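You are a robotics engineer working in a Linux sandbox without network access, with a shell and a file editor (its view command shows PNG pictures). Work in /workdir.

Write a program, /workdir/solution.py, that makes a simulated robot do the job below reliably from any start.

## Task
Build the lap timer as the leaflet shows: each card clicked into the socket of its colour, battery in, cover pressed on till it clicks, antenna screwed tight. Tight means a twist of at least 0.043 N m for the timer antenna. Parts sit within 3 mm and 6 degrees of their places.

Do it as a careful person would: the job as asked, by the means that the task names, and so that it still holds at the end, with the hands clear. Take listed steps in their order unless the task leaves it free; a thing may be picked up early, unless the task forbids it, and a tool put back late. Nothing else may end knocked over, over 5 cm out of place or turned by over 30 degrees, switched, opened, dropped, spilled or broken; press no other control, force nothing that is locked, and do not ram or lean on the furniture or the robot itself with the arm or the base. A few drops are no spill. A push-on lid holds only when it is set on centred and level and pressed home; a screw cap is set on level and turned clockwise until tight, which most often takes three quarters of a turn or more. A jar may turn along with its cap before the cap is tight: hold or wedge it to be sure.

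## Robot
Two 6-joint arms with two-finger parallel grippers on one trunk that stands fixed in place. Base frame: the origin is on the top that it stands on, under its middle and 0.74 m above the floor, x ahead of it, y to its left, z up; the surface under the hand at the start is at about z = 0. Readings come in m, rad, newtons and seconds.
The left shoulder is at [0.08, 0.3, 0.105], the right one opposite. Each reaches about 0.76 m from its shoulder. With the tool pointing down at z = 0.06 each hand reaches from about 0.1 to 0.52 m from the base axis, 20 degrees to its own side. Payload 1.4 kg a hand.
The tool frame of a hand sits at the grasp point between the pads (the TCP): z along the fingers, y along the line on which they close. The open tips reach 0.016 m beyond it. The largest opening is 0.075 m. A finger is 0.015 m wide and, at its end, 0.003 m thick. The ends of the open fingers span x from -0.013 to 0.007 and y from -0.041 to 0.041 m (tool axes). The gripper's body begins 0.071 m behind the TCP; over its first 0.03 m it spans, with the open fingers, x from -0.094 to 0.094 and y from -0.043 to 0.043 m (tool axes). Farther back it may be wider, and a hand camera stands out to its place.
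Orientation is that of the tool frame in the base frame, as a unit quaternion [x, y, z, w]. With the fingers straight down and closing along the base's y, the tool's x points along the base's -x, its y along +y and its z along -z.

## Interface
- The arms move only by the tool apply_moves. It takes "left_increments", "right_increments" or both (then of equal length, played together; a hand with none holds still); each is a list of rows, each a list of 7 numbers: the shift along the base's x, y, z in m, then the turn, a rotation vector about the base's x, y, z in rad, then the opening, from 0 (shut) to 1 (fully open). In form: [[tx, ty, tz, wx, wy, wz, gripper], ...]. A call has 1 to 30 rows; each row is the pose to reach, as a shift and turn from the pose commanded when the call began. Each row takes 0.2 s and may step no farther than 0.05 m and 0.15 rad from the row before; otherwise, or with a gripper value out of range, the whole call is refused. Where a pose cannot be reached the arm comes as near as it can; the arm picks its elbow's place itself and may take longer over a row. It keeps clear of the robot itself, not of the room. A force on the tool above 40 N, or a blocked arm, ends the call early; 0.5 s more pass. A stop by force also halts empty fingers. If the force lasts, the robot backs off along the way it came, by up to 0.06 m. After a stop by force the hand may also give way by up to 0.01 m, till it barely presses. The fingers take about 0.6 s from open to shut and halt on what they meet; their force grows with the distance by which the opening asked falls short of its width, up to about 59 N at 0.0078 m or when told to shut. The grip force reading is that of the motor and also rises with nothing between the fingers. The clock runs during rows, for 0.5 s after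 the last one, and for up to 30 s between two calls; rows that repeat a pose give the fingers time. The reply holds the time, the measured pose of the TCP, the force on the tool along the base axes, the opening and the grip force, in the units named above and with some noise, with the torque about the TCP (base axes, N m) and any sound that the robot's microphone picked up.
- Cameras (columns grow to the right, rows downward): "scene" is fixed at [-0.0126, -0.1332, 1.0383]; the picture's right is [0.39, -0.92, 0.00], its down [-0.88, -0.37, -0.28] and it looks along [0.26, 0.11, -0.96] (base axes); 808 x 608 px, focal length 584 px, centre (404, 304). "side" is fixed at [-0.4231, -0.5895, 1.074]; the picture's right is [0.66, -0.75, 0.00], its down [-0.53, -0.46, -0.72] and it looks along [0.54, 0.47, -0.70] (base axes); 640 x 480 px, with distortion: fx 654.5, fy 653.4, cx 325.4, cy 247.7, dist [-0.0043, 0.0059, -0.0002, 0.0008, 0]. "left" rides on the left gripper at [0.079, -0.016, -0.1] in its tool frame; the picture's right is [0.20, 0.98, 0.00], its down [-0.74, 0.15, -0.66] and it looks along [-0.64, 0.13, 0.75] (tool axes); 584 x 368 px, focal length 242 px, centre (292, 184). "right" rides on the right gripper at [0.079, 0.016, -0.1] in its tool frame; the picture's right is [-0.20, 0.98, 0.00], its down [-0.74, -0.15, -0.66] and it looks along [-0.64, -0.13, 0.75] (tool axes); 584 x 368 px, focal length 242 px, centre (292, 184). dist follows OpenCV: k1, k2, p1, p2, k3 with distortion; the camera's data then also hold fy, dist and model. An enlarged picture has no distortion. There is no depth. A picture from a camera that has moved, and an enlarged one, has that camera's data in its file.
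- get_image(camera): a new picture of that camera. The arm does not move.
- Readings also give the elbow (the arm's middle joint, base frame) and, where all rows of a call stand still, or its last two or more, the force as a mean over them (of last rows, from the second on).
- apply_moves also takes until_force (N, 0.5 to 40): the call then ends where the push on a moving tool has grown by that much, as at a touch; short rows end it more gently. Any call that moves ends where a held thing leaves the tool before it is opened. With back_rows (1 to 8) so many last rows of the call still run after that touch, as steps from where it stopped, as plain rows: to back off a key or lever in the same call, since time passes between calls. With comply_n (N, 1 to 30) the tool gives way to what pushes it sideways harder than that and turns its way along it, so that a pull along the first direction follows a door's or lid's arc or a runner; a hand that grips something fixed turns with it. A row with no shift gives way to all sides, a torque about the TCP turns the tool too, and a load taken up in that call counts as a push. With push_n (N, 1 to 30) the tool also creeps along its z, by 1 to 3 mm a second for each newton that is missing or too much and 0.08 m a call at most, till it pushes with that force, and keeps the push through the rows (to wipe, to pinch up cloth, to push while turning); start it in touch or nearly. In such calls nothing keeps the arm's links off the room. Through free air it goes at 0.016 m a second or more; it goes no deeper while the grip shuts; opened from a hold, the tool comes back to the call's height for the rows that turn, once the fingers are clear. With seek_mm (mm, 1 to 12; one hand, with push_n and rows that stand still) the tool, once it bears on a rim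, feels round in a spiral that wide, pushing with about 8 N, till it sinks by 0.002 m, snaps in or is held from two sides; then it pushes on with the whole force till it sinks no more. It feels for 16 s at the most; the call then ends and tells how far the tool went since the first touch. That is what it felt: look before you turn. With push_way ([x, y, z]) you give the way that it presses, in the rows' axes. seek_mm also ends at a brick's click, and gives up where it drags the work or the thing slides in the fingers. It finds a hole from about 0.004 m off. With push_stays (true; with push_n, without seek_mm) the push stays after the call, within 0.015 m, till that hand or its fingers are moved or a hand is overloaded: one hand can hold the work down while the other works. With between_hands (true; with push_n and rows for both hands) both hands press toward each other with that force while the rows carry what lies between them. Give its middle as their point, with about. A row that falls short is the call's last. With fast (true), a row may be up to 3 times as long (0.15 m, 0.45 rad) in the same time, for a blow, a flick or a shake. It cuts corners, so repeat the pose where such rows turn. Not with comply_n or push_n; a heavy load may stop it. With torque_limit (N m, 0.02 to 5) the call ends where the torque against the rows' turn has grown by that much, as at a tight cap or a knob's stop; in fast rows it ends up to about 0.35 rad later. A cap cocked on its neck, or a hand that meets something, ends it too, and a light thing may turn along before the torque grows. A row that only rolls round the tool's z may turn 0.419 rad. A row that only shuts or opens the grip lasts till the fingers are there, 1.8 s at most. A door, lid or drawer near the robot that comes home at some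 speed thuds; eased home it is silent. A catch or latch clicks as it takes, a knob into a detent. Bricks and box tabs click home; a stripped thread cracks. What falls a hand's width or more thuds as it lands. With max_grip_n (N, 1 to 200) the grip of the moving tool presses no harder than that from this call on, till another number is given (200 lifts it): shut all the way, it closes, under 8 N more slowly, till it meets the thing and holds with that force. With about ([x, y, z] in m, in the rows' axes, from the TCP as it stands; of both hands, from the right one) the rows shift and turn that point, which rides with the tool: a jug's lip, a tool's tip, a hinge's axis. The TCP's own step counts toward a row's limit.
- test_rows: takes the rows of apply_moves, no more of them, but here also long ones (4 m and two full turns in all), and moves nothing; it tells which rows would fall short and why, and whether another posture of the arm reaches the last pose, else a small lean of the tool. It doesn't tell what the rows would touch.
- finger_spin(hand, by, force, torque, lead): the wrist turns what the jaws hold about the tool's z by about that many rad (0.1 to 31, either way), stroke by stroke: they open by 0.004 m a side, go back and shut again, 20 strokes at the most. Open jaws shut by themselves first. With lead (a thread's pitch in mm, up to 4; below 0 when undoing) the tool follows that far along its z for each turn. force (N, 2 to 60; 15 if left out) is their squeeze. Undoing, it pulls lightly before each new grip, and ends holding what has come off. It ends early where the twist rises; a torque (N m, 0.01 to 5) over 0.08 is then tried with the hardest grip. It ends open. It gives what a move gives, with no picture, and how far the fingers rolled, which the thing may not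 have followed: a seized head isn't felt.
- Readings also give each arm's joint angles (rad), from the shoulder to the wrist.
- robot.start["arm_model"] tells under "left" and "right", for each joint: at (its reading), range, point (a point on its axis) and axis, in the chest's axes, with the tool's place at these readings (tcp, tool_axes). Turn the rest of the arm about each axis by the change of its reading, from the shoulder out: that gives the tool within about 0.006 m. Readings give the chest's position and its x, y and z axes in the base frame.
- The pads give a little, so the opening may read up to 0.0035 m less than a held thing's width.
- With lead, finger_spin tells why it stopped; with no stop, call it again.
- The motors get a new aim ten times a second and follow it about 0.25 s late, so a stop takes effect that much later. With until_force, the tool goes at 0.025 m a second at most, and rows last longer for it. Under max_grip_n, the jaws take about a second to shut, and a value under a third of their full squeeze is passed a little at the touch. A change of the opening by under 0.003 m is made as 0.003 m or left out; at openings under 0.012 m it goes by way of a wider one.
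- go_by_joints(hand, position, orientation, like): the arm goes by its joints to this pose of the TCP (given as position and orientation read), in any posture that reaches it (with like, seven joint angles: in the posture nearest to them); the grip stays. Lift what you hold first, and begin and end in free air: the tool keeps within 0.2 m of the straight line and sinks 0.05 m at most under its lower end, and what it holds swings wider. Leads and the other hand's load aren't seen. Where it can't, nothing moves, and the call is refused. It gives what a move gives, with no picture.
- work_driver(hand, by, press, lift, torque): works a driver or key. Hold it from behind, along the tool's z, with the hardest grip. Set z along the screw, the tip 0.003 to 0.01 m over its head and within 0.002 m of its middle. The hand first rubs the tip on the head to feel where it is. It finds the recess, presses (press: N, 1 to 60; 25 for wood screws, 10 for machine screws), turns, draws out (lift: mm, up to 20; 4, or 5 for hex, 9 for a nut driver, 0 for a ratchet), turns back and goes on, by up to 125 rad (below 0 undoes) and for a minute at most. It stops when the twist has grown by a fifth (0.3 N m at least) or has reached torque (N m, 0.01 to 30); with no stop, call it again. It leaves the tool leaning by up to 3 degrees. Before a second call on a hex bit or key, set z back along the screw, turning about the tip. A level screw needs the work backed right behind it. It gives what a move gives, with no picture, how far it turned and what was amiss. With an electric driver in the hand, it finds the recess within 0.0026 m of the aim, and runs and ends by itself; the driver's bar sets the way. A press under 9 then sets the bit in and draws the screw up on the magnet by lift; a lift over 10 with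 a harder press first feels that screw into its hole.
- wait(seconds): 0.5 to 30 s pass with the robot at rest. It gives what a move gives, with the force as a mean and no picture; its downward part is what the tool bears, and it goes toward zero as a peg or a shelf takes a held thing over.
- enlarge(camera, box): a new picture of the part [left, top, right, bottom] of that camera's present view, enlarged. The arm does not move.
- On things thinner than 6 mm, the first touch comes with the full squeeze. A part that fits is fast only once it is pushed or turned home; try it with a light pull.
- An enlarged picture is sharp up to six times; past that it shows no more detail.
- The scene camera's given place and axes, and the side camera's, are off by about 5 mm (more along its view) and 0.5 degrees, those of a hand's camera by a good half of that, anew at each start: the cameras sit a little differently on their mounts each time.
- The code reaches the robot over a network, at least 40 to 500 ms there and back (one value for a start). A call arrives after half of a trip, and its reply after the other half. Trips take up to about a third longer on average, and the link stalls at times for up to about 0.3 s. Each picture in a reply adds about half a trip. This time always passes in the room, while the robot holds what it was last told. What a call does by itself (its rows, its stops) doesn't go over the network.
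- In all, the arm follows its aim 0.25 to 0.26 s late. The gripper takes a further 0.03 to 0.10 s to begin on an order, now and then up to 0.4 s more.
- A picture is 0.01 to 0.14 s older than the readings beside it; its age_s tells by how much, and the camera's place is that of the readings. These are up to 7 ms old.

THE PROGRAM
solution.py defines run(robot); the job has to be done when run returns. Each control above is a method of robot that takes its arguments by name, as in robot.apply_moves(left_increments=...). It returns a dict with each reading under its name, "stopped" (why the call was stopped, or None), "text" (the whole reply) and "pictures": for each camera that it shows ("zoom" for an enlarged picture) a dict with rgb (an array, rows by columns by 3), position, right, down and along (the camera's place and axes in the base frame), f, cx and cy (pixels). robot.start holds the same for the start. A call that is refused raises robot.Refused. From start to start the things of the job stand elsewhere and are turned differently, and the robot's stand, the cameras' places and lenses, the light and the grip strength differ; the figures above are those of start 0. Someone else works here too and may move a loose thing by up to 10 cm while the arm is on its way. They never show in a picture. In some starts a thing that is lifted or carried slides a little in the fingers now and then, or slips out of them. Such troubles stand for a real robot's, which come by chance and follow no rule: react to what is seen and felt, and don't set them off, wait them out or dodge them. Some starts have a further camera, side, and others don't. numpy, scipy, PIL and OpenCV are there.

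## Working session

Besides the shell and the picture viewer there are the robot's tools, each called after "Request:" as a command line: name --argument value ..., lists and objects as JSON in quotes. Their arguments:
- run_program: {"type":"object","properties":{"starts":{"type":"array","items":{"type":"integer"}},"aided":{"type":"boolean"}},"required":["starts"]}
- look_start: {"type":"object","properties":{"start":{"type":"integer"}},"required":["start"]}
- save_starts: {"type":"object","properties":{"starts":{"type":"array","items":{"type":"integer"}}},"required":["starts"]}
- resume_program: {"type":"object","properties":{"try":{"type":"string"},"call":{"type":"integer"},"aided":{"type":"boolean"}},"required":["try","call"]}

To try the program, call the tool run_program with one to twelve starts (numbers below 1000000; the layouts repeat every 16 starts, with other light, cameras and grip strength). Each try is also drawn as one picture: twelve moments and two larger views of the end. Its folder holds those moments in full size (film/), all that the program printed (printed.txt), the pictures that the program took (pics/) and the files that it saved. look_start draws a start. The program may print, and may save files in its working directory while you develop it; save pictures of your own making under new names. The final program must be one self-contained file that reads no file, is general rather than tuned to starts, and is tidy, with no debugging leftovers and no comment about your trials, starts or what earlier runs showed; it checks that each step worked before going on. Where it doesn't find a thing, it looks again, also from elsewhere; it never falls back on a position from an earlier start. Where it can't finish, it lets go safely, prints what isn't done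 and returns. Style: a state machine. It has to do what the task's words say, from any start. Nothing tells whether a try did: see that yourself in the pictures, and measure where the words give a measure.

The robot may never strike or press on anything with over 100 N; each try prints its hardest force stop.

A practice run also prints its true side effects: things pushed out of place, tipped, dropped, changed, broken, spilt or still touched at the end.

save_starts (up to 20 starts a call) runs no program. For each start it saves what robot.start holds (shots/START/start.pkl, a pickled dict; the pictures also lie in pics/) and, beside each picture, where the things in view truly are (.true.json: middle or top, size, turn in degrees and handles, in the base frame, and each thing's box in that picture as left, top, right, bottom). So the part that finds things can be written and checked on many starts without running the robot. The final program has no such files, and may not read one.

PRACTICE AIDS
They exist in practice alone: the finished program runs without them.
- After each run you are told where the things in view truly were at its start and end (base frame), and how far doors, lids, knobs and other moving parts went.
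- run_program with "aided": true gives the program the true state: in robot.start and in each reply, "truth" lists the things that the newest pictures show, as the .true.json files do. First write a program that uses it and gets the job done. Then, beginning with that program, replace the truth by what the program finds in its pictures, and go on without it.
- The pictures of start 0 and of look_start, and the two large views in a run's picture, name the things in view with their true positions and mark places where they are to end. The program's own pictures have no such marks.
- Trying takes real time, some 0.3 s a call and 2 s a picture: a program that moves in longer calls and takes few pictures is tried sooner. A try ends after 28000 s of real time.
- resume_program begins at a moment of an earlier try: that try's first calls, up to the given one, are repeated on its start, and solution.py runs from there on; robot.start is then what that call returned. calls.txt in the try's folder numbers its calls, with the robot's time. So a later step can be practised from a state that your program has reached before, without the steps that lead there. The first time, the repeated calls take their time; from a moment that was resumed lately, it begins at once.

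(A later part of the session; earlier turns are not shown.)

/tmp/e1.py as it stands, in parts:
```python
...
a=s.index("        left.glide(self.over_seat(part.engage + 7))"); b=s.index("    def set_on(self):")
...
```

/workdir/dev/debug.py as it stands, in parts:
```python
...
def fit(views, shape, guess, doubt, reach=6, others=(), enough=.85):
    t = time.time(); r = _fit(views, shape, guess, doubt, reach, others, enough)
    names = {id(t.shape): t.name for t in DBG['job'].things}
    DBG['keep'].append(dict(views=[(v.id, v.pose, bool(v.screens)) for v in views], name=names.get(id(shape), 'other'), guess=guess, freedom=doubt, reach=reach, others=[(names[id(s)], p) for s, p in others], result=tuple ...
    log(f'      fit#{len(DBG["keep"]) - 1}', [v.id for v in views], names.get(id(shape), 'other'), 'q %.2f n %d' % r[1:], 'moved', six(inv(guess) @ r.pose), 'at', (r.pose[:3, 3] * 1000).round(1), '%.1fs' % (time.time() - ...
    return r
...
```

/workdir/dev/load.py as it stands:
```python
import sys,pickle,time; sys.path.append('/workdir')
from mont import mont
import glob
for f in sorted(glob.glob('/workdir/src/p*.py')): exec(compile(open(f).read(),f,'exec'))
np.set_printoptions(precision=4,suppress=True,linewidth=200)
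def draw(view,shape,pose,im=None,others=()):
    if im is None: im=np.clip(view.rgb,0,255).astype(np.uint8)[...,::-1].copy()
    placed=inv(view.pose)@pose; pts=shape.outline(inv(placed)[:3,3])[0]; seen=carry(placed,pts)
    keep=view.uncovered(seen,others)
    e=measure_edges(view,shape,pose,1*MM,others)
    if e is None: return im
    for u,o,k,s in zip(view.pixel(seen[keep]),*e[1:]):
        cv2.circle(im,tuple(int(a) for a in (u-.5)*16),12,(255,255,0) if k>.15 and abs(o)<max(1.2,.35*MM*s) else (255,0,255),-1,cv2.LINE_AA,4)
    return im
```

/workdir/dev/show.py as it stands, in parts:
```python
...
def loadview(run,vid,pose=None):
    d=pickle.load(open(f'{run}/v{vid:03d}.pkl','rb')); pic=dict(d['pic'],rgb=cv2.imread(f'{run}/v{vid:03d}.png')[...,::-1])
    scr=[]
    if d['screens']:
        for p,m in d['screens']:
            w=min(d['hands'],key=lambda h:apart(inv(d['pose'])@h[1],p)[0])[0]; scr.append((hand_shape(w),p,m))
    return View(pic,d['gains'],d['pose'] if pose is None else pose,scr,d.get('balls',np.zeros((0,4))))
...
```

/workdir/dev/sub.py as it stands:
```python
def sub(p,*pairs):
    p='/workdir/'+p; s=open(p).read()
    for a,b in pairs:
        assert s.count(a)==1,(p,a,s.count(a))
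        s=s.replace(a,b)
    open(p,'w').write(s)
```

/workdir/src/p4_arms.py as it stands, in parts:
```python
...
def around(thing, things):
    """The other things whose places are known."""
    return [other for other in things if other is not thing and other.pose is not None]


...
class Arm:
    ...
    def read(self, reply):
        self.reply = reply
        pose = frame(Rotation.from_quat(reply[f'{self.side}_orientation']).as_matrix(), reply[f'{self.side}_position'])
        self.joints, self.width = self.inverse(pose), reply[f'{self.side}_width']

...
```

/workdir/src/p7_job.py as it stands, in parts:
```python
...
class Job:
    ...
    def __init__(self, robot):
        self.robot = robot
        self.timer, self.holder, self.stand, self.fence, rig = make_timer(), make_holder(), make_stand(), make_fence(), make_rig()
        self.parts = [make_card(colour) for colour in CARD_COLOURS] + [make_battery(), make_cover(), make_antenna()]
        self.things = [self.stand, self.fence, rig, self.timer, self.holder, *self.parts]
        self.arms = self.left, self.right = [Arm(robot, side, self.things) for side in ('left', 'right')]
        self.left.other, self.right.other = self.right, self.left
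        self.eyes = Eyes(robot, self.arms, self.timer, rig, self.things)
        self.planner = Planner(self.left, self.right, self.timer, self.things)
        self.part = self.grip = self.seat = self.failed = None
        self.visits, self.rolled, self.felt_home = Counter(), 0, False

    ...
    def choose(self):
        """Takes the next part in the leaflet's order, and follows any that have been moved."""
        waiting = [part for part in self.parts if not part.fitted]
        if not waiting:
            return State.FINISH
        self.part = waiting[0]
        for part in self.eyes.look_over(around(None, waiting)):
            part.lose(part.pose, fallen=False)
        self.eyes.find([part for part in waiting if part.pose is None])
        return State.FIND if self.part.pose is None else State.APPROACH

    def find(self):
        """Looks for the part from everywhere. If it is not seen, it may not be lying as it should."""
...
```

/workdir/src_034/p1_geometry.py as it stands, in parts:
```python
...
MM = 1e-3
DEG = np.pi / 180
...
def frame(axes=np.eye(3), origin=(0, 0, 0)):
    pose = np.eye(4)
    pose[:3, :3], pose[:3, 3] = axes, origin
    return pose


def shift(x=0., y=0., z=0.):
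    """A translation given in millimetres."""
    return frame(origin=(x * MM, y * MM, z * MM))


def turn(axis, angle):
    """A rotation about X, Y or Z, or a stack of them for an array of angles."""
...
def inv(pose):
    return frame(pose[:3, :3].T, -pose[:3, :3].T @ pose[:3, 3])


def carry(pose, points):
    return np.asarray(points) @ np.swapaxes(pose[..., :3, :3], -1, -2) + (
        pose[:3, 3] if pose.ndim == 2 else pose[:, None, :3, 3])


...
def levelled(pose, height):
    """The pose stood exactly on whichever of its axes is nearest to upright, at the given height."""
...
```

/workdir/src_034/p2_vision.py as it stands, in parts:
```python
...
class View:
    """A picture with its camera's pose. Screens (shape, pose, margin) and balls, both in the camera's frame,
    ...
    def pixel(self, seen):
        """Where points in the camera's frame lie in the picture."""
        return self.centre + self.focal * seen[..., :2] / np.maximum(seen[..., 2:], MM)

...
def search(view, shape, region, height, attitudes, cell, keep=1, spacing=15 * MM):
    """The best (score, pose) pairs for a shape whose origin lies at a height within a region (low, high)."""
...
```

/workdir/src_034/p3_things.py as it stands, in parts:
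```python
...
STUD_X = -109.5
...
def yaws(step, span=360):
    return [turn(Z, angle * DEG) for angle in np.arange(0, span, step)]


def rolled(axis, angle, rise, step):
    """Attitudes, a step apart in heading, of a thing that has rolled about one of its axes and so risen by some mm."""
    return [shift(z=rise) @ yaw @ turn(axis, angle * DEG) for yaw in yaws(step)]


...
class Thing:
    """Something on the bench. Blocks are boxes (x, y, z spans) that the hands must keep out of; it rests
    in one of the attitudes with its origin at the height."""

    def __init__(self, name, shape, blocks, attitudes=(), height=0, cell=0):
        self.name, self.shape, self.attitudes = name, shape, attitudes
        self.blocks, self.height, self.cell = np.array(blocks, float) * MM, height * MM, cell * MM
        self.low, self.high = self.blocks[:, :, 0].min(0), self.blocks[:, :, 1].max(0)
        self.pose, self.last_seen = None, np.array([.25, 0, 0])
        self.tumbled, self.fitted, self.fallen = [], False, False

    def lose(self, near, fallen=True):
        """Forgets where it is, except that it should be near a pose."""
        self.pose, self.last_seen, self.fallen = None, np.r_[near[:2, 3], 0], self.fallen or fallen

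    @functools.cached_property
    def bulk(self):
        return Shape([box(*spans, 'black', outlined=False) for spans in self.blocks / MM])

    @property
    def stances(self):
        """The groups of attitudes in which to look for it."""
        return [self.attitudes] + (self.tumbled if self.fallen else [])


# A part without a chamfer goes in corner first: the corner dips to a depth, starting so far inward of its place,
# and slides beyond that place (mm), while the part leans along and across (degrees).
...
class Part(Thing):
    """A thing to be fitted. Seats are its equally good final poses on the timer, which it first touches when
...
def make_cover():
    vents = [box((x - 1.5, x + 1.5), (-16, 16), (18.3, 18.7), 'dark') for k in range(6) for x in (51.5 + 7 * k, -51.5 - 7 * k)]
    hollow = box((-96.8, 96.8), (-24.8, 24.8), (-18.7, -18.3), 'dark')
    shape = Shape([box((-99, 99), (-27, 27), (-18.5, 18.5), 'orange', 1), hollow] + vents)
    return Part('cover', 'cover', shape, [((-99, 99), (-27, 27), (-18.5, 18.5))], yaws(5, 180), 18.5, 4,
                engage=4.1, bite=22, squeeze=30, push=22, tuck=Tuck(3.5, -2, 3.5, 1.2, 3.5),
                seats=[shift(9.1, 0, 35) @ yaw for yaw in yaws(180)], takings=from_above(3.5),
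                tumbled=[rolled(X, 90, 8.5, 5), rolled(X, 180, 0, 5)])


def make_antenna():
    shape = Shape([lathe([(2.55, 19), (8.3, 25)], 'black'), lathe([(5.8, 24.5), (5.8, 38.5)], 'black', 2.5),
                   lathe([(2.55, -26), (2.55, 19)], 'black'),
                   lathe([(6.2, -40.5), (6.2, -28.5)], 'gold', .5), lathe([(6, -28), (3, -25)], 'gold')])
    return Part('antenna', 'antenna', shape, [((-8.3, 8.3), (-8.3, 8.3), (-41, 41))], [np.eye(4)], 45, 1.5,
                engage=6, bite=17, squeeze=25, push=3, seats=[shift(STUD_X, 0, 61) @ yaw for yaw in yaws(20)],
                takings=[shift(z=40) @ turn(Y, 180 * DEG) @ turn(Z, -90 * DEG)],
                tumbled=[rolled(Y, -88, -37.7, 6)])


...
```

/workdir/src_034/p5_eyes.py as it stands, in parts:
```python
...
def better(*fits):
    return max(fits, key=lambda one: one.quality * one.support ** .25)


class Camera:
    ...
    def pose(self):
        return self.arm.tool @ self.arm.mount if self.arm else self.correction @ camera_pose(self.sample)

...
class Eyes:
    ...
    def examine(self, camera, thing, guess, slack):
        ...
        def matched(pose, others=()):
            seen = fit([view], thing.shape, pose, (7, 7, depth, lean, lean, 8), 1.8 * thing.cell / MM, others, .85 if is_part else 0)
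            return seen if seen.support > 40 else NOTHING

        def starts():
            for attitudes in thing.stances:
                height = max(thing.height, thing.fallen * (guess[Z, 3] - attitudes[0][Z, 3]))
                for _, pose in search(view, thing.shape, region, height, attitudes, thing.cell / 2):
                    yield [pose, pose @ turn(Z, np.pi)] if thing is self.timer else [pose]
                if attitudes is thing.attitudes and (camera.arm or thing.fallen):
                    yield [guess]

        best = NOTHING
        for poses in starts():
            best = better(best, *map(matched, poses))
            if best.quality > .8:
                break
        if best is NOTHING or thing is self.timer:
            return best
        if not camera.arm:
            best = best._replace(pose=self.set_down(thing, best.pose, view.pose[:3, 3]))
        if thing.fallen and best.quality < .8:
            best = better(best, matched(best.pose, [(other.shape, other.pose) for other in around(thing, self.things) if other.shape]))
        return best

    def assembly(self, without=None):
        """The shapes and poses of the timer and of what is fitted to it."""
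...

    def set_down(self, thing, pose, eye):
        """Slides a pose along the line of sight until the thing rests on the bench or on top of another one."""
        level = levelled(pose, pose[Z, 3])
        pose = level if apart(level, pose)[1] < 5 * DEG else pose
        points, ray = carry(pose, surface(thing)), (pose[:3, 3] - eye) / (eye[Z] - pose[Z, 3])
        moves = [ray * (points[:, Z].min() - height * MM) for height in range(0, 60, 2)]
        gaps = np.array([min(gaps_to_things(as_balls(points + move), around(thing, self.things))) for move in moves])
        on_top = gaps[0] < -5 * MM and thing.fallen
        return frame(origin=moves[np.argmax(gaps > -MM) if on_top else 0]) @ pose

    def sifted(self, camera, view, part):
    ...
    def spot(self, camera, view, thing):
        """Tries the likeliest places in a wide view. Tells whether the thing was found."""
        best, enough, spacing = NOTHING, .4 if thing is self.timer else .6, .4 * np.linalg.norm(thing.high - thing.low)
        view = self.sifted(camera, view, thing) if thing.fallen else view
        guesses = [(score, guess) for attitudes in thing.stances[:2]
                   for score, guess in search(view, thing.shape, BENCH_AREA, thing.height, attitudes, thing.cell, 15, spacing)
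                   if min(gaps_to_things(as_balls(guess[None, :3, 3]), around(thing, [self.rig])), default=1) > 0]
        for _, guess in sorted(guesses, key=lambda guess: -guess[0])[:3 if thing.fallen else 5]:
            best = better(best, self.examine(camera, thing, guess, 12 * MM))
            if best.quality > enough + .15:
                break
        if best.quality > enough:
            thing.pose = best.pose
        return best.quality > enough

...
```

```bash
cd /workdir && for r in 51; do grep -n -E "^[A-Z_]+ |!!|FORCED" runs/034_start$r/log.txt | cut -c1-110 | awk '{printf "%s | ", $0} END{print ""}' | sed -E 's/ call=[0-9]+ t=[0-9]+//g' | fold -w 4000 | head -3; done; awk '/^APPROACH yellow/{p=1} p' runs/034_start51/log.txt | cut -c1-190 | grep -v "q 0.[0-4]" | head -60
```

```text
1:NO SIDE | 2:SURVEY  real=3 | 28:CALIBRATE  real=159 | 46:CHOOSE  real=242 | 60:APPROACH red card real=304 | 65:GRASP red card real=313 | 67:  FORCED DROP red card GRASP [350. 139.  42.] | 68:  !! Trouble('the red card slipped from the left hand') | 69:RECOVER red card real=326 | 71:FIND red card real=326 | 73:APPROACH red card real=334 | 77:GRASP red card real=342 | 80:LAY_DOWN red card real=352 | 83:APPROACH red card real=367 | 89:GRASP red card real=378 | 92:HAND_OVER red card real=387 | 99:ALIGN red card real=419 | 104:PRESS red card real=447 | 111:CHECK red card real=458 | 116:CHOOSE red card real=466 | 127:APPROACH yellow card real=513 | 131:GRASP yellow card real=520 | 134:LAY_DOWN yellow card real=528 | 137:APPROACH yellow card real=549 | 142:GRASP yellow card real=567 | 145:HAND_OVER yellow card real=576 | 146:  FORCED DROP yellow card HAND_OVER [163.  85.  47.] | 147:  !! Trouble('the yellow card slipped from the right hand') | 148:RECOVER yellow card real=586 | 150:FIND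 yellow card real=588 | 158:APPROACH yellow card real=616 | 159:  !! Trouble('no hand can get at the yellow card') | 160:RECOVER yellow card real=620 | 161:FIND yellow card real=620 | 183:APPROACH yellow card real=696 | 188:GRASP yellow card real=712 | 191:HAND_OVER yellow card real=723 | 198:ALIGN yellow card real=760 | 203:PRESS yellow card real=784 | 210:CHECK yellow card real=793 | 215:CHOOSE yellow card real=800 | 225:APPROACH green card real=847 | 230:GRASP green card real=862 | 232:  FORCED DROP green card GRASP [340. 216.  38.] | 233:  !! Trouble('the green card slipped from the left hand') | 234:RECOVER green card real=871 | 236:FIND green card real=872 | 238:APPROACH green card real=881 | 242:GRASP green card real=893 | 245:LAY_DOWN green card real=903 | 248:APPROACH green card real=915 | 253:GRASP green card real=929 | 256:HAND_OVER green card real=937 | 263:ALIGN green card real=969 | 268:PRESS green card real=997 | 275:CHECK green card real=1005 | 280:CHOOSE green card real=1015 | 290:APPROACH blue card real=1056 | 300:NUDGE blue card real=1120 | 302:FIND blue card real=1130 | 304:APPROACH blue card real=1140 | 308:GRASP blue card real=1148 | 310:  FORCED DROP blue card GRASP [135. 155.  22.] | 311:  !! Trouble('the blue card slipped from the left hand') | 312:RECOVER blue card real=1156 | 314:FIND blue card real=1156 | 316:APPROACH blue card real=1162 | 320:GRASP blue card real=1169 | 323:LAY_DOWN blue card real=1177 | 326:APPROACH blue card real=1188 | 331:GRASP blue card real=1200 | 334:HAND_OVER blue card real=1210 | 341:ALIGN blue card real=1242 | 346:PRESS blue card real=1267 | 353:CHECK blue card real=1276 | 358:CHOOSE blue card real=1281 | 368:APPROACH white card real=1339 | 372:GRASP white card real=1347 | 375:LAY_DOWN white card real=1355 | 376:  FORCED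 DROP white card LAY_DOWN [380.  27. 139.] | 378:  !! Trouble('the white card slipped from the left hand') | 379:RECOVER white card real=1370 | 381:FIND white card real=1372 | 383:APPROACH white card real=1380 | 387:GRASP white card real=1393 | 390:  !! Trouble('the white card slipped from the left hand') | 391:RECOVER white card real=1400 | 393:FIND white card real=1400 | 395:APPROACH white card real=1411 | 399:GRASP white card real=1421 | 402:LAY_DOWN white card real=1433 | 405:APPROACH white card real=1448 | 409:GRASP white card real=1454 | 412:HAND_OVER white card real=1462 | 419:ALIGN white card real=1495 | 424:PRESS white card real=1520 | 431:CHECK white card real=1529 | 436:CHOOSE white card real=1532 | 445:APPROACH battery real=1566 | 450:GRASP battery real=1578 | 452:  FORCED DROP battery GRASP [140. -43.  35.] | 453:  !! Trouble('the battery slipped from the left hand') | 454:RECOVER battery real=1588 | 456:FIND battery real=1589 | 458:APPROACH battery real=1597 | 462:GRASP battery real=1608 | 465:ALIGN battery real=1618 | 473:PRESS battery real=1651 | 480:CHECK battery real=1673 | 485:CHOOSE battery real=1675 | 494:APPROACH cover real=1714 | 498:GRASP cover real=1722 |
 501:  !! Trouble('the cover slipped from the left hand') | 502:RECOVER cover real=1732 | 504:FIND cover real=1733 | 510:APPROACH cover real=1754 | 514:GRASP cover real=1768 | 517:ALIGN cover real=1780 | 518:  FORCED DROP cover ALIGN [317. 113.  72.] | 519:  !! Trouble('the cover slipped from the left hand') | 520:RECOVER cover real=1789 | 522:FIND cover real=1790 | 528:APPROACH cover real=1807 | 532:GRASP cover real=1819 | 535:ALIGN cover real=1829 | 543:PRESS cover real=1872 | 551:CHECK cover real=1898 | 556:CHOOSE cover real=1902 | 567:FIND antenna real=1950 | 608:  !! Trouble('the antenna is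 not in sight') | 609:RECOVER antenna real=2058 | 610:FIND antenna real=2058 | 711:  !! Trouble('the antenna is not in sight') | 712:RECOVER antenna real=2678 | 713:FIND antenna real=2678 | 778:APPROACH antenna real=3032 | 783:GRASP antenna real=3046 | 785:  FORCED DROP antenna GRASP [370. 393.  63.] | 786:  !! Trouble('the antenna slipped from the left hand') | 787:RECOVER antenna real=3054 | 789:FIND antenna real=3055 | 897:  !! Trouble('the antenna is not in sight') | 898:RECOVER antenna real=3585 | 899:FIND antenna real=3585 | 972:APPROACH antenna real=3846 | 992:GRASP antenna real=3899 | 995:ALIGN antenna real=3907 | 997:  !! Trouble('the antenna slipped from the left hand') | 998:RECOVER antenna real=3909 | 1000:FIND antenna real=3909 | 1003:APPROACH antenna real=3918 | 1007:GRASP antenna real=3922 | 1010:LAY_DOWN antenna real=3927 | 1013:FIND antenna real=3936 | 1014:  !! TypeError("can't multiply sequence by non-int of type 'numpy.bool'") | 
APPROACH yellow card call=190 t=292 real=513
    grip plan left score 5.9 direct False open 0.044 tilt 0 [0.252 0.456 0.018] [-1.  -0.1 -0. ] None
      fit#81 [96] yellow card q 0.91 n 142 moved [ 1.  -0.6 -0.5  0.4 -0.1  6. ] at [246.2 457.3   5. ] 0.1s
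    grip plan left score 5.9 direct False open 0.044 tilt 0 [0.252 0.457 0.018] [-1.  -0.1 -0. ] None
GRASP yellow card call=195 t=301 real=520
    grip left 0 -> 0.0292 29.0
      fit#82 [97] yellow card q 0.92 n 113 moved [ 0.3  0.1  1.3  0.2  0.7 -0.1] at [245.  455.3  48. ] 0.1s
LAY_DOWN yellow card call=201 t=310 real=528
      fit#83 [98] yellow card q 0.93 n 115 moved [ 0.   0.   0.   0.  -0.9  0. ] at [159.9  77.6  49.6] 0.0s
    grip left 0.044 -> 0.044 0.1
APPROACH yellow card call=212 t=327 real=549
    test 18 right hand would fall short: row 13, 14, 15, 16, 17, 18 (row 13: joint 4 at its end (1 is at the shoulder); short by 0.03 m and 2.985 rad; no clear posture reaches the last pose 
    grip plan right score 9.9 direct True open 0.044 tilt 0 [0.152 0.083 0.017] [ 1. -0. -0.] None
      fit#84 [99] yellow card q 0.92 n 143 moved [ 0.6  0.2 -0.3  1.   0.4 -2.3] at [157.1  86.1   5.2] 0.1s
    grip plan right score 9.9 direct True open 0.044 tilt 0 [0.152 0.083 0.017] [ 1. -0. -0.] None
GRASP yellow card call=219 t=343 real=567
    grip right 0 -> 0.0292 29.2
      fit#85 [100] yellow card q 0.93 n 114 moved [ 0.9 -0.2  1.6  0.1 -0.6 -0.3] at [158.5  80.5  43.6] 0.1s
HAND_OVER yellow card call=226 t=353 real=576
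  FORCED DROP yellow card HAND_OVER [163.  85.  47.]
  !! Trouble('the yellow card slipped from the right hand')
RECOVER yellow card call=229 t=363 real=586
    grip right 0.016 -> 0.016 0.0
FIND yellow card call=230 t=364 real=588
      fit#86 [102] yellow card q 0.75 n 117 moved [  0.8   1.2 -16.6  -1.5   2.5   6.7] at [161.9  87.1 -11.1] 1.4s
      fit#87 [102] yellow card q 0.75 n 117 moved [  1.7   1.4 -16.2  -1.6   2.4   6.7] at [162.   87.1 -10.7] 1.7s
      fit#88 [102] yellow card q 0.62 n 95 moved [ 1.4 -1.4 -0.9 -2.5  2.1  0.4] at [171.7  87.4  12.1] 2.6s
      fit#90 [102] yellow card q 0.65 n 101 moved [  1.2  -2.5  -6.6 -10.8  -1.9  -6.7] at [162.8  86.8   6.5] 1.3s
      fit#91 [102] yellow card q 0.51 n 69 moved [ 0.4 -0.8  1.6  7.8 11.1  8.9] at [161.7  89.6  15.1] 2.1s
      fit#92 [102] yellow card q 0.76 n 118 moved [  0.9   1.6 -16.7  -1.2   2.6   0. ] at [161.9  87.1 -11.2] 3.3s
APPROACH yellow card call=234 t=372 real=616
  !! Trouble('no hand can get at the yellow card')
RECOVER yellow card call=234 t=372 real=620
FIND yellow card call=234 t=372 real=620
      fit#93 [104] yellow card q 0.75 n 117 moved [  0.8   1.1 -16.2  -1.7   2.4   6.7] at [162.   87.1 -10.7] 1.2s
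      fit#94 [104] yellow card q 0.75 n 117 moved [  1.7   1.3 -16.   -1.7   2.4   6.7] at [162.   87.1 -10.5] 1.6s
      fit#95 [104] yellow card q 0.61 n 95 moved [ 1.4 -1.5 -0.9 -2.5  2.1  0.4] at [171.6  87.4  12. ] 0.9s
      fit#96 [104] yellow card q 0.52 n 83 moved [  1.    0.5  -1.7 -11.8  -2.4  -0.3] at [171.4  85.9  12.5] 1.2s
      fit#97 [104] yellow card q 0.61 n 95 moved [  1.1  -2.1  -6.  -10.3  -2.   -6.7] at [162.9  86.8   7.2] 1.9s
      fit#98 [104] yellow card q 0.51 n 70 moved [ 0.4 -0.8  1.6  7.8 11.2  8.9] at [161.7  89.6  15. ] 1.9s
      fit#99 [104] yellow card q 0.75 n 117 moved [  0.9   1.5 -16.3  -1.4   2.5   0. ] at [162.   87.1 -10.8] 5.0s
      fit#100 [105] yellow card q 0.72 n 113 moved [  0.3   1.3 -17.5  -3.2   1.8   6.6] at [162.4  87.8  -4. ] 4.1s
      fit#101 [105] yellow card q 0.61 n 95 moved [ 2.3 -1.7 -2.  -2.5  2.1  0.4] at [171.6  87.4  11.8] 1.7s
      fit#102 [105] yellow card q 0.61 n 95 moved [ 1.5 -1.8 -0.9 -2.5  2.1  0.4] at [171.6  87.4  11.7] 1.1s
      fit#103 [105] yellow card q 0.67 n 78 moved [  0.9  -1.3  -1.4 -11.9  -3.5   0.7] at [171.8  87.8  12.6] 1.4s
      fit#104 [105] yellow card q 0.64 n 100 moved [  1.1  -2.3  -6.2 -10.8  -1.9  -6.8] at [162.9  86.9   7. ] 1.7s
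      fit#105 [105] yellow card q 0.51 n 70 moved [ 0.4 -0.8  1.6  7.7 11.3  9. ] at [161.7  89.6  15.1] 0.8s
      fit#106 [105] yellow card q 0.73 n 114 moved [  0.9   1.6 -15.6  -1.5   2.4   0.1] at [162.   87.2 -10.1] 3.8s
      fit#107 [106] yellow card q 0.76 n 118 moved [  7.8   0.4 -12.2  -3.    2.2  -8.4] at [162.2  87.6  -6.7] 4.8s
      fit#109 [106] yellow card q 0.61 n 94 moved [ 1.5 -2.2 -0.8 -2.5  2.3  0.4] at [171.6  87.3  11.3] 2.8s
      fit#110 [106] yellow card q 0.52 n 85 moved [  1.1  -2.6  -1.1 -11.5  -3.7  -1. ] at [171.9  89.1  12.4] 1.7s
      fit#113 [106] yellow card q 0.76 n 118 moved [  0.8   1.3 -13.6  -2.9   2.1  -0. ] at [162.1  87.5  -8.1] 2.8s
APPROACH yellow card call=238 t=372 real=696
    test 19 right hand would fall short: row 14, 15, 16, 17, 18, 19 (row 14: joint 4 at its end (1 is at the shoulder); short by 0.029 m and 3.107 rad; another posture of the arm reaches the
    grip plan right score 9.4 direct True open 0.044 tilt 12 [0.156 0.09  0.018] [ 1.  -0.1  0.2] None
      fit#114 [107] yellow card q 0.93 n 145 moved [-0.4  0.3  0.9  0.8 -0.2  7. ] at [162.3  87.2   6.4] 0.1s
    grip plan right score 9.4 direct True open 0.044 tilt 12 [0.156 0.09  0.018] [ 1.  -0.1  0.2] None
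GRASP yellow card call=243 t=420 real=712
    grip right 0 -> 0.0292 29.2
      fit#115 [108] yellow card q 0.62 n 76 moved [ 0.3 -0.1  0.8 -0.1  0.1 -0.3] at [164.1  86.8  44.7] 1.3s
```

```bash
cd /workdir && grep -n "rig 0" runs/034_start51/log.txt | cut -c1-700; sed -n '556,612p;770,784p' runs/034_start51/log.txt | cut -c1-150; grep -n antenna runs/034_start51/log.txt | head -20 | cut -c1-150
```

```text
27:  rig 0.43 things [('stand', [0, 0, 0, 0]), ('fence', None), ('thrust rig', [272, -241, 100, 0]), ('timer', [242, 287, 2, -90]), ('holder', [370, 296, 0, 91]), ('red card', [351, 139, 6, 87]), ('yellow card', [252, 456, 9, -174]), ('green card', [341, 216, 8, 93]), ('blue card', [37, 166, 6, -9]), ('white card', [374, 483, 5, -24]), ('battery', [140, -43, 11, 80]), ('cover', [319, 71, 19, 174]), ('antenna', None), ('leaflet', [476, 190, 0, 1]), ('leaflet', [476, -370, 0, -1])]
CHOOSE cover call=778 t=1275 real=1902
      fit#270 [269] antenna q 0.29 n 36 moved [-1.7  2.6 -4.2  0.8 -0.5 -0.5] at [ 270.3 -337.9   40.8] 0.7s
      fit#271 [270] antenna q 0.30 n 16 moved [-0.8 -0.6  0.1  0.3 -0.1  0.1] at [276.5 192.5  45.1] 1.0s
      fit#272 [271] antenna q 0.31 n 17 moved [ 0.   0.8  0.  -0.5 -0.4  0.2] at [276.5 237.4  45. ] 0.7s
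      fit#273 [272] antenna q 0.45 n 29 moved [-0.  -3.1 -0.5  1.8 -0.6  0.1] at [250.2 171.2  44.5] 1.0s
      fit#274 [273] antenna q 0.29 n 17 moved [-0.8  0.1  0.1 -0.9  2.3  0.2] at [197.7 253.2  45.1] 0.8s
      fit#275 [275] antenna q 0.07 n 4 moved [ 4.9 -0.8 -1.3 -0.9 -4.6 -0.1] at [ 193.1 -283.5   43.7] 0.9s
      fit#276 [276] antenna q 0.00 n 0 moved [-0.1 -0.2  0.   0.1 -0.  -0. ] at [294.4 200.4  45. ] 0.9s
      fit#277 [277] antenna q 0.00 n 0 moved [ 0.3  0.2  0.1 -0.3 -0.  -0. ] at [295.6 239.   45.1] 0.9s
      fit#278 [278] antenna q 0.34 n 18 moved [-3.6  1.8 -4.4 -1.1  4.3  1.4] at [ 297.6 -383.6   40.6] 1.1s
      fit#279 [279] antenna q 0.00 n 0 moved [0. 0. 0. 0. 0. 0.] at [183.5 191.6  45. ] 0.1s
FIND antenna call=795 t=1297 real=1950
      fit#280 [281] antenna q 0.29 n 37 moved [-1.7  2.6 -4.4  1.  -0.5 -0.4] at [ 270.3 -337.9   40.6] 1.1s
      fit#281 [282] antenna q 0.30 n 16 moved [ 0.3  1.8  0.4 -0.5 -1.  -0.3] at [276.8 207.7  45.4] 0.8s
      fit#282 [283] antenna q 0.31 n 17 moved [ 0.2  1.1  0.1 -0.3 -0.7  0.4] at [276.7 239.9  45.1] 0.8s
      fit#283 [284] antenna q 0.49 n 34 moved [-0.4 -2.7 -2.6  3.  -0.2  2.2] at [249.9 171.7  42.4] 0.6s
      fit#284 [285] antenna q 0.28 n 17 moved [-1.4  0.3  0.1 -0.8  1.6 -0.2] at [197.9 253.4  45.1] 1.0s
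      fit#285 [287] antenna q 0.09 n 4 moved [ 4.9 -1.7 -0.3 -1.6 -4.5 -0.1] at [ 193.1 -282.    44.7] 0.6s
      fit#286 [288] antenna q 0.00 n 0 moved [ 0.4 -0.3  0.  -0.   0.2 -0. ] at [294.9 201.7  45. ] 0.9s
      fit#287 [289] antenna q 0.00 n 0 moved [-0.1 -0.3 -0.   0.5 -0.1  0. ] at [294.4 240.   45. ] 0.9s
      fit#288 [290] antenna q 0.30 n 17 moved [-4.6  4.1 -7.6 -3.7  3.6  0.9] at [ 296.7 -379.1   37.4] 0.6s
      fit#289 [291] antenna q 0.00 n 0 moved [0. 0. 0. 0. 0. 0.] at [183.5 191.6  45. ] 0.1s
      fit#290 [293] antenna q 0.00 n 0 moved [0. 0. 0. 0. 0. 0.] at [263.  94.  45.] 1.0s
      fit#291 [293] antenna q 0.00 n 0 moved [0. 0. 0. 0. 0. 0.] at [266.   92.5  45. ] 1.0s
      fit#292 [294] antenna q 0.00 n 0 moved [0. 0. 0. 0. 0. 0.] at [321.4 -25.3  45. ] 0.9s
      fit#293 [294] antenna q 0.00 n 0 moved [0. 0. 0. 0. 0. 0.] at [322.9 -17.   45. ] 0.9s
      fit#294 [295] antenna q 0.02 n 2 moved [ 0.2  0.  -0.2  0.7 -0.9  0.1] at [ 294.7 -103.3   44.8] 1.0s
      fit#295 [295] antenna q 0.02 n 3 moved [ 1.   0.8 -0.  -0.5  0.7  0. ] at [ 303.  -100.3   45. ] 0.6s
      fit#296 [296] antenna q 0.00 n 0 moved [-0. -0. -0. -0.  0. -0.] at [372.4 -11.1  45. ] 0.6s
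      fit#297 [296] antenna q 0.00 n 0 moved [-0. -0.  0. -0.  0. -0.] at [360.4  -6.6  45. ] 0.7s
      fit#298 [297] antenna q 0.01 n 1 moved [-0.1 -0.8  0.2  0.3  0.1 -0. ] at [ 221.6 -102.6   45.2] 0.9s
      fit#299 [297] antenna q 0.03 n 3 moved [-1.4 -0.2 -0.   0.2 -0.8  0.2] at [ 221.1 -101.3   45. ] 1.0s
      fit#300 [299] antenna q 0.11 n 6 moved [ 0.9 -0.3  0.  -0.3  0.8 -0.1] at [251.9  90.   45. ] 0.5s
      fit#301 [299] antenna q 0.38 n 14 moved [ 1.5 -0.6  0.1 -0.8 -7.5 -0.5] at [255.5  85.9  45.1] 0.5s
      fit#302 [300] antenna q 0.00 n 0 moved [-0. -0. -0. -0.  0.  0.] at [319.9  34.   45. ] 1.2s
      fit#303 [300] antenna q 0.00 n 0 moved [0. 0. 0. 0. 0. 0.] at [307.9  35.5  45. ] 1.0s
      fit#304 [301] antenna q 0.03 n 4 moved [-0.4  1.  -0.2 -1.1  0.5  0. ] at [293.3 -60.3  44.8] 0.6s
      fit#305 [301] antenna q 0.02 n 2 moved [ 1.5  0.6  0.  -0.2  0.7 -0. ] at [306.5 -66.   45. ] 0.6s
      fit#306 [302] antenna q 0.00 n 0 moved [ 0.1  0.2  0.   0.1 -0.   0. ] at [343.2  58.9  45. ] 1.0s
      fit#307 [302] antenna q 0.00 n 0 moved [ 0.1 -0.2  0.   0.2  0.1 -0. ] at [335.   60.8  45. ] 1.0s
      fit#308 [303] antenna q 0.02 n 2 moved [ 0.9  1.   0.1 -0.4 -0.1 -0.1] at [297.7 -88.1  45.1] 0.8s
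      fit#309 [303] antenna q 0.02 n 2 moved [-1.8 -0.9  0.1  0.5 -0.7 -0.5] at [ 303.2 -101.9   45.1] 0.6s
      fit#310 [305] antenna q 0.00 n 0 moved [ 0.   0.1  0.  -0.2 -0.1  0. ] at [324.4  32.6  45. ] 0.5s
      fit#311 [305] antenna q 0.00 n 0 moved [ 0.1 -0.1 -0.   0.1  0.   0. ] at [320.   30.9  45. ] 0.6s
      fit#312 [306] antenna q 0.16 n 21 moved [-1.8 -0.5 -0.2  0.6 -5.3 -0. ] at [278.4 164.   44.8] 0.8s
      fit#313 [306] antenna q 0.16 n 21 moved [-2.6 -0.4 -0.1  0.2 -5.3  0. ] at [278.4 171.7  44.9] 0.6s
      fit#314 [307] antenna q 0.00 n 0 moved [0. 0. 0. 0. 0. 0.] at [211.2  92.5  45. ] 0.5s
      fit#315 [307] antenna q 0.00 n 0 moved [0. 0. 0. 0. 0. 0.] at [216.5  86.5  45. ] 0.4s
      fit#316 [308] antenna q 0.01 n 1 moved [ 0.6 -0.8 -0.8  0.6  0.6  0. ] at [126.4 226.8  44.2] 0.5s
      fit#317 [308] antenna q 0.01 n 1 moved [ 0.   0.3  0.2 -0.3  0.  -0. ] at [125.1 233.9  45.2] 0.5s
      fit#318 [309] antenna q 0.02 n 2 moved [ 0.4  0.3  0.2 -0.2  0.3  0.1] at [318.9 200.9  45.2] 0.8s
      fit#319 [309] antenna q 0.02 n 2 moved [-0.7  0.1 -0.  -0.1 -0.5  0. ] at [313.2 197.7  45. ] 0.8s
  !! Trouble('the antenna is not in sight')
RECOVER antenna call=833 t=1350 real=2058
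FIND antenna call=833 t=1350 real=2058
      fit#320 [311] antenna q 0.31 n 17 moved [-0.4  1.2  0.1 -0.8 -0.8  1.6] at [276.8 193.5  45.1] 0.4s
      fit#321 [311] antenna q 0.26 n 14 moved [-1.3  2.2  0.1 -1.1 -0.4 -0.4] at [279.7 201.3  45.1] 0.4s
      fit#476 [397] antenna q 0.05 n 5 moved [ 0.5 -1.  -0.2  1.1  0.5 -0. ] at [262.  289.3   7.8] 1.1s
      fit#477 [399] antenna q 0.05 n 5 moved [-0.2 -0.3  0.2  0.9 -0.9  0. ] at [246.1 383.7   7.2] 1.1s
      fit#478 [399] antenna q 0.03 n 3 moved [ 0.1  0.3  0.1  0.   0.1 -0. ] at [246.7 392.9   7.4] 1.0s
      fit#479 [400] antenna q 0.08 n 10 moved [-1.2  0.1  1.  -0.9  0.4  0.2] at [233.7 345.3   6.1] 1.2s
      fit#480 [400] antenna q 0.05 n 6 moved [ 1.2  1.1 -1.1  0.2 -1.1  0.1] at [231.6 340.2   8.5] 1.1s
      fit#481 [401] antenna q 0.06 n 8 moved [-1.3 -0.5 -0.1 -0.1  1.5 -0.2] at [234.3 293.2   6. ] 1.1s
      fit#482 [401] antenna q 0.05 n 7 moved [-1.2  0.9  1.5 -2.2 -0.8  0.3] at [226.8 303.6   6.1] 1.1s
      fit#483 [403] antenna q 0.84 n 107 moved [-5.7 -9.5  0.4  2.9 -2.8  0. ] at [369.7 393.6  45.4] 1.0s
APPROACH antenna call=958 t=1936 real=3032
    grip left 0.030600000000000002 -> 0.0304 0.0
    grip plan left score 10.0 direct True open 0.031 tilt 4 [0.368 0.392 0.085] [-0.8 -0.6 -0.1] None
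      fit#484 [404] antenna q 0.84 n 108 moved [-1.  -1.4  0.9  3.5 -2.7 -0.1] at [369.5 393.8  46.3] 1.1s
    grip plan left score 9.9 direct True open 0.031 tilt 4 [0.369 0.392 0.085] [-0.8 -0.6 -0.1] None
GRASP antenna call=963 t=1951 real=3046
    grip left 0 -> 0.0156 23.9
19:      fit#16 [21] antenna q 0.29 n 36 moved [-1.7  2.6 -4.5  1.  -0.5 -0.4] at [ 270.3 -337.9   40.5] 2.9s
20:      fit#17 [22] antenna q 0.30 n 18 moved [-3.1 -0.5 -0.6  2.4  1.2  0.1] at [243.4 335.9  44.4] 1.6s
21:      fit#18 [23] antenna q 0.26 n 14 moved [ 1.1  0.6  0.  -1.5  0.1  0.8] at [263.3 230.4  45. ] 2.7s
22:      fit#19 [26] antenna q 0.50 n 19 moved [-0.  -0.4  0.2 -1.6  0.9  0.2] at [263.  161.2  45.2] 0.8s
23:      fit#20 [27] antenna q 0.17 n 9 moved [-2.6 -0.  -0.3 -1.3 -1.8 -0.2] at [321.9 235.1  44.7] 4.0s
24:      fit#21 [28] antenna q 0.78 n 14 moved [ 1.  -0.5 -0.2  0.5  0.4 -0. ] at [246.8 335.9  44.8] 2.2s
25:      fit#22 [29] antenna q 0.78 n 7 moved [-0.7  3.8 -6.8  3.4 -0.3 -0. ] at [ 274.3 -335.2   38.2] 0.2s
26:      fit#23 [30] antenna q 0.00 n 0 moved [ 0.2 -0.3  0.   0.4  0.2 -0. ] at [287.2 234.8  45. ] 3.5s
27:  rig 0.43 things [('stand', [0, 0, 0, 0]), ('fence', None), ('thrust rig', [272, -241, 100, 0]), ('timer', [242, 287, 2, -90]), ('holder', [370, 2
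52:      fit#45 [56] antenna q 0.29 n 36 moved [-1.7  2.5 -4.5  0.8 -0.5 -0.4] at [ 270.3 -337.9   40.5] 1.5s
53:      fit#46 [57] antenna q 0.28 n 17 moved [ 0.7 -0.5 -0.   2.4  0.2 -0.4] at [247.2 335.9  45. ] 2.1s
54:      fit#47 [58] antenna q 0.52 n 28 moved [-0.   1.5  0.7  2.   1.6 -0.1] at [263.  228.3  45.7] 1.5s
55:      fit#48 [61] antenna q 0.49 n 18 moved [-0.3  0.4  0.1 -1.3  2.2 -0.2] at [264.2 163.5  45.1] 1.0s
56:      fit#49 [62] antenna q 0.02 n 1 moved [ 0.  -1.1  0.1  0.6  0.1  0. ] at [317.8 227.2  45.1] 1.4s
57:      fit#50 [63] antenna q 0.44 n 12 moved [-0.4  0.4  0.   0.4  0.  -0. ] at [280.6 222.   45. ] 0.7s
58:      fit#51 [64] antenna q 0.52 n 17 moved [ 1.  -1.2 -0.4  0.1  0.4  0. ] at [246.8 334.4  44.6] 1.5s
59:      fit#52 [65] antenna q 0.59 n 13 moved [-1.7  1.8 -2.9  1.9 -0.6 -0.1] at [ 274.  -337.2   42.1] 1.0s
118:      fit#72 [86] antenna q 0.29 n 36 moved [-1.7  2.5 -4.4  0.8 -0.5 -0.6] at [ 270.3 -337.9   40.6] 0.7s
119:      fit#73 [87] antenna q 0.28 n 19 moved [-1.2  0.5  0.3  0.8 -0.3  0.4] at [243.8 336.9  45.3] 0.7s
120:      fit#74 [88] antenna q 0.28 n 15 moved [ 1.5  0.7  0.2 -0.2 -0.2  0.1] at [263.7 230.5  45.2] 1.0s
```

```bash
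cd /workdir && python3 - <<'E'
import cv2,numpy as np,pickle
exec(open('dev/show.py').read().split("if __name__")[0])
ims=[]
for k in (20,280,286):
    v=loadview('runs/034_start51',k); p=v.pixel(carry(inv(v.pose),[(.37,.393,.045)]))[0]
    im=cv2.imread(f'runs/034_start51/v{k:03d}.png'); cv2.circle(im,tuple(p.astype(int)),30,(255,0,255),1); ims.append(im); print(im.shape,p)
cv2.imwrite('pics/a.png',np.hstack([ims[0],ims[2]]))
E
```

```text
(608, 808, 3) [ 814.1686 1232.8644]
(608, 808, 3) [397.0272 488.7082]
(608, 808, 3) [397.0272 488.7082]
```

View /workdir/pics/a.png

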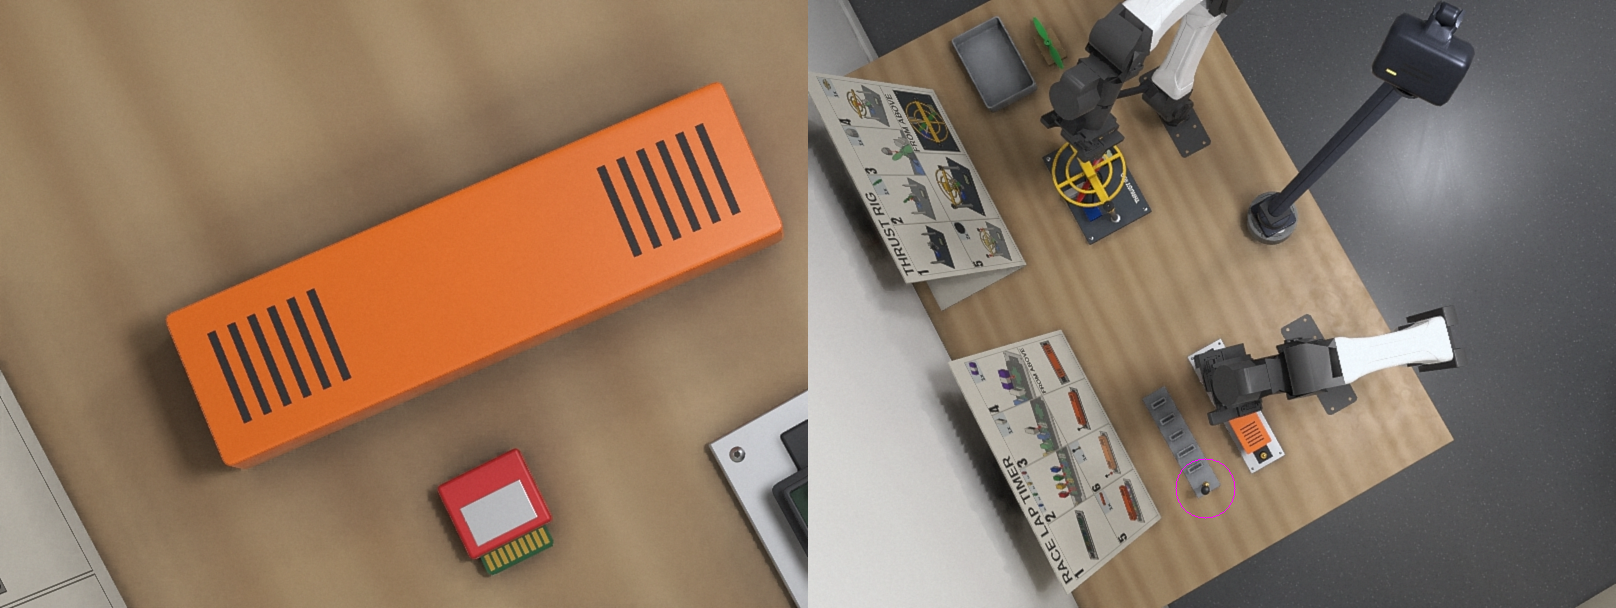

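```bash
cd /workdir && cat > /tmp/e4.py <<'E'
exec(open('dev/sub.py').read())
sub('src/p3_things.py',
('''        self.tumbled, self.fitted, self.fallen = [], False, False
''','''        self.tumbled, self.berths, self.fitted, self.fallen = [], [], False, False
'''),
('''    @property
    def stances(self):''','''    @property
    def likely(self):
        """The poses that it has in its berths, which are (thing, pose on that thing)."""
        return [host.pose @ pose for host, pose in self.berths if host.pose is not None]

    @property
    def stances(self):'''),
('''def make_antenna():
''','''def make_antenna(holder):
'''),
('''    return Part('antenna', 'antenna', shape, [((-8.3, 8.3), (-8.3, 8.3), (-41, 41))], [np.eye(4)], 45, 1.5,
                engage=6, bite=17, squeeze=25, push=3, seats=[shift(STUD_X, 0, 61) @ yaw for yaw in yaws(20)],
                takings=[shift(z=40) @ turn(Y, 180 * DEG) @ turn(Z, -90 * DEG)],
                tumbled=[rolled(Y, -88, -37.7, 6)])
''','''    part = Part('antenna', 'antenna', shape, [((-8.3, 8.3), (-8.3, 8.3), (-41, 41))], [np.eye(4)], 45, 1.5,
                engage=6, bite=17, squeeze=25, push=3, seats=[shift(STUD_X, 0, 61) @ yaw for yaw in yaws(20)],
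                takings=[shift(z=40) @ turn(Y, 180 * DEG) @ turn(Z, -90 * DEG)],
                tumbled=[rolled(Y, -88, -37.7, 6)])
    part.berths = [(holder, shift(x, 0, 45)) for x in (-97.5, 97.5)]
    return part
'''),
("bite=22, squeeze=30","bite=22, squeeze=45"))
sub('src/p5_eyes.py',
('''        for _, guess in sorted(guesses, key=lambda guess: -guess[0])[:3 if thing.fallen else 5]:
''','''        guesses = [guess for _, guess in sorted(guesses, key=lambda guess: -guess[0])[:3 if thing.fallen else 5]]
        for guess in guesses + thing.likely if thing.fallen else thing.likely + guesses:
'''),
('''                if attitudes is thing.attitudes and (camera.arm or thing.fallen):
''','''                if attitudes is thing.attitudes and (camera.arm or thing.fallen or thing.berths):
'''),
('''        if not camera.arm:
            best = best._replace(pose=self.set_down(thing, best.pose, view.pose[:3, 3]))
        if thing.fallen and best.quality < .8:
            best = better(best, matched(best.pose, [(other.shape, other.pose) for other in around(thing, self.things) if other.shape]))
        return best
''','''        if thing.fallen and best.quality < .8:
            others = [(other.shape, other.pose) for other in around(thing, self.things) if other.shape]
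            best = better(best, matched(self.set_down(thing, best.pose, camera), others))
        return best._replace(pose=self.set_down(thing, best.pose, camera))
'''),
('''    def set_down(self, thing, pose, eye):
        """Slides a pose along the line of sight until the thing rests on the bench or on top of another one."""
        level = levelled(pose, pose[Z, 3])
''','''    def set_down(self, thing, pose, camera):
        """Slides a pose along a fixed camera's line of sight until the thing rests on the bench or on top of
        another one. The cover, being hollow, may sink lower over that, and is large enough for this to show."""
        if camera.arm:
            return pose
        level, eye = levelled(pose, pose[Z, 3]), camera.pose[:3, 3]
'''),
('''        return frame(origin=moves[np.argmax(gaps > -MM) if on_top else 0]) @ pose
''','''        rests = (gaps > -MM) | (np.array(moves)[:, Z] > 0) & (thing.name == 'cover')
        return frame(origin=moves[np.argmax(rests) if on_top else 0]) @ pose
'''))
sub('src/p7_job.py',
("make_antenna()]","make_antenna(self.holder)]"),
('''        self.eyes.find([part for part in waiting if part.pose is None])
''','''        unseen = [part for part in waiting if part.pose is None]
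        self.eyes.find(unseen, [pose[:3, 3] for part in unseen for pose in part.likely])
'''))
sub('dev/show.py',("make_antenna()","make_antenna(None)"))
E
python3 /tmp/e4.py; grep -n "make_antenna()" dev/*.py | cut -c1-60; cd dev; cat > t55.py <<'E'
exec(open('/workdir/dev/show.py').read().split("if __name__")[0])
run='/workdir/runs/034_start51'
d=pickle.load(open(f'{run}/v286.pkl','rb')); pic=dict(d['pic']); rgb=cv2.imread(f'{run}/v286.png')[...,::-1]
S=6; x0,y0=397-67,488-50
pic.update(rgb=cv2.resize(rgb[y0:y0+101,x0:x0+135],None,fx=S,fy=S,interpolation=cv2.INTER_CUBIC),f=pic['f']*S,cx=(pic['cx']-x0)*S,cy=(pic['cy']-y0)*S)
v=View(pic,d['gains'],d['pose']); a=make_antenna(None); print(d['pose'][:3,3])
guess=shift(370,296)@turn(Z,91*DEG)@shift(97.5,0,45)
g=[p for s,p in search(v,a.shape,(guess[:2,3]-.012,guess[:2,3]+.012),a.height,a.attitudes,a.cell/2)]
for p in g+[guess]:
    r=fit([v],a.shape,p,(7,7,10,8,8,8),2.7); print(r.quality,r.support,r.pose[:3,3],r.pose[2,2])
cv2.imwrite('/workdir/pics/a.png',draw(v,a.shape,r.pose))
E
python3 t55.py
```

```text
dev/last_solution.py:477:def make_antenna():
dev/last_solution.py:1245:        self.parts = [make_card(co
dev/s1.py:3:things={'timer':make_timer(),'holder':make_holde
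dev/swing.py:3:PARTS={t.name:t for t in [make_battery(),make
dev/tk.py:6:for part in [make_card('red'),make_antenna(),mak
[0.265 0.211 1.474]
0.5694444444444444 41 [0.3693 0.3946 0.0414] 0.9969917410824468
0.6176470588235294 42 [0.3695 0.3943 0.0424] 0.9969532983978169
```

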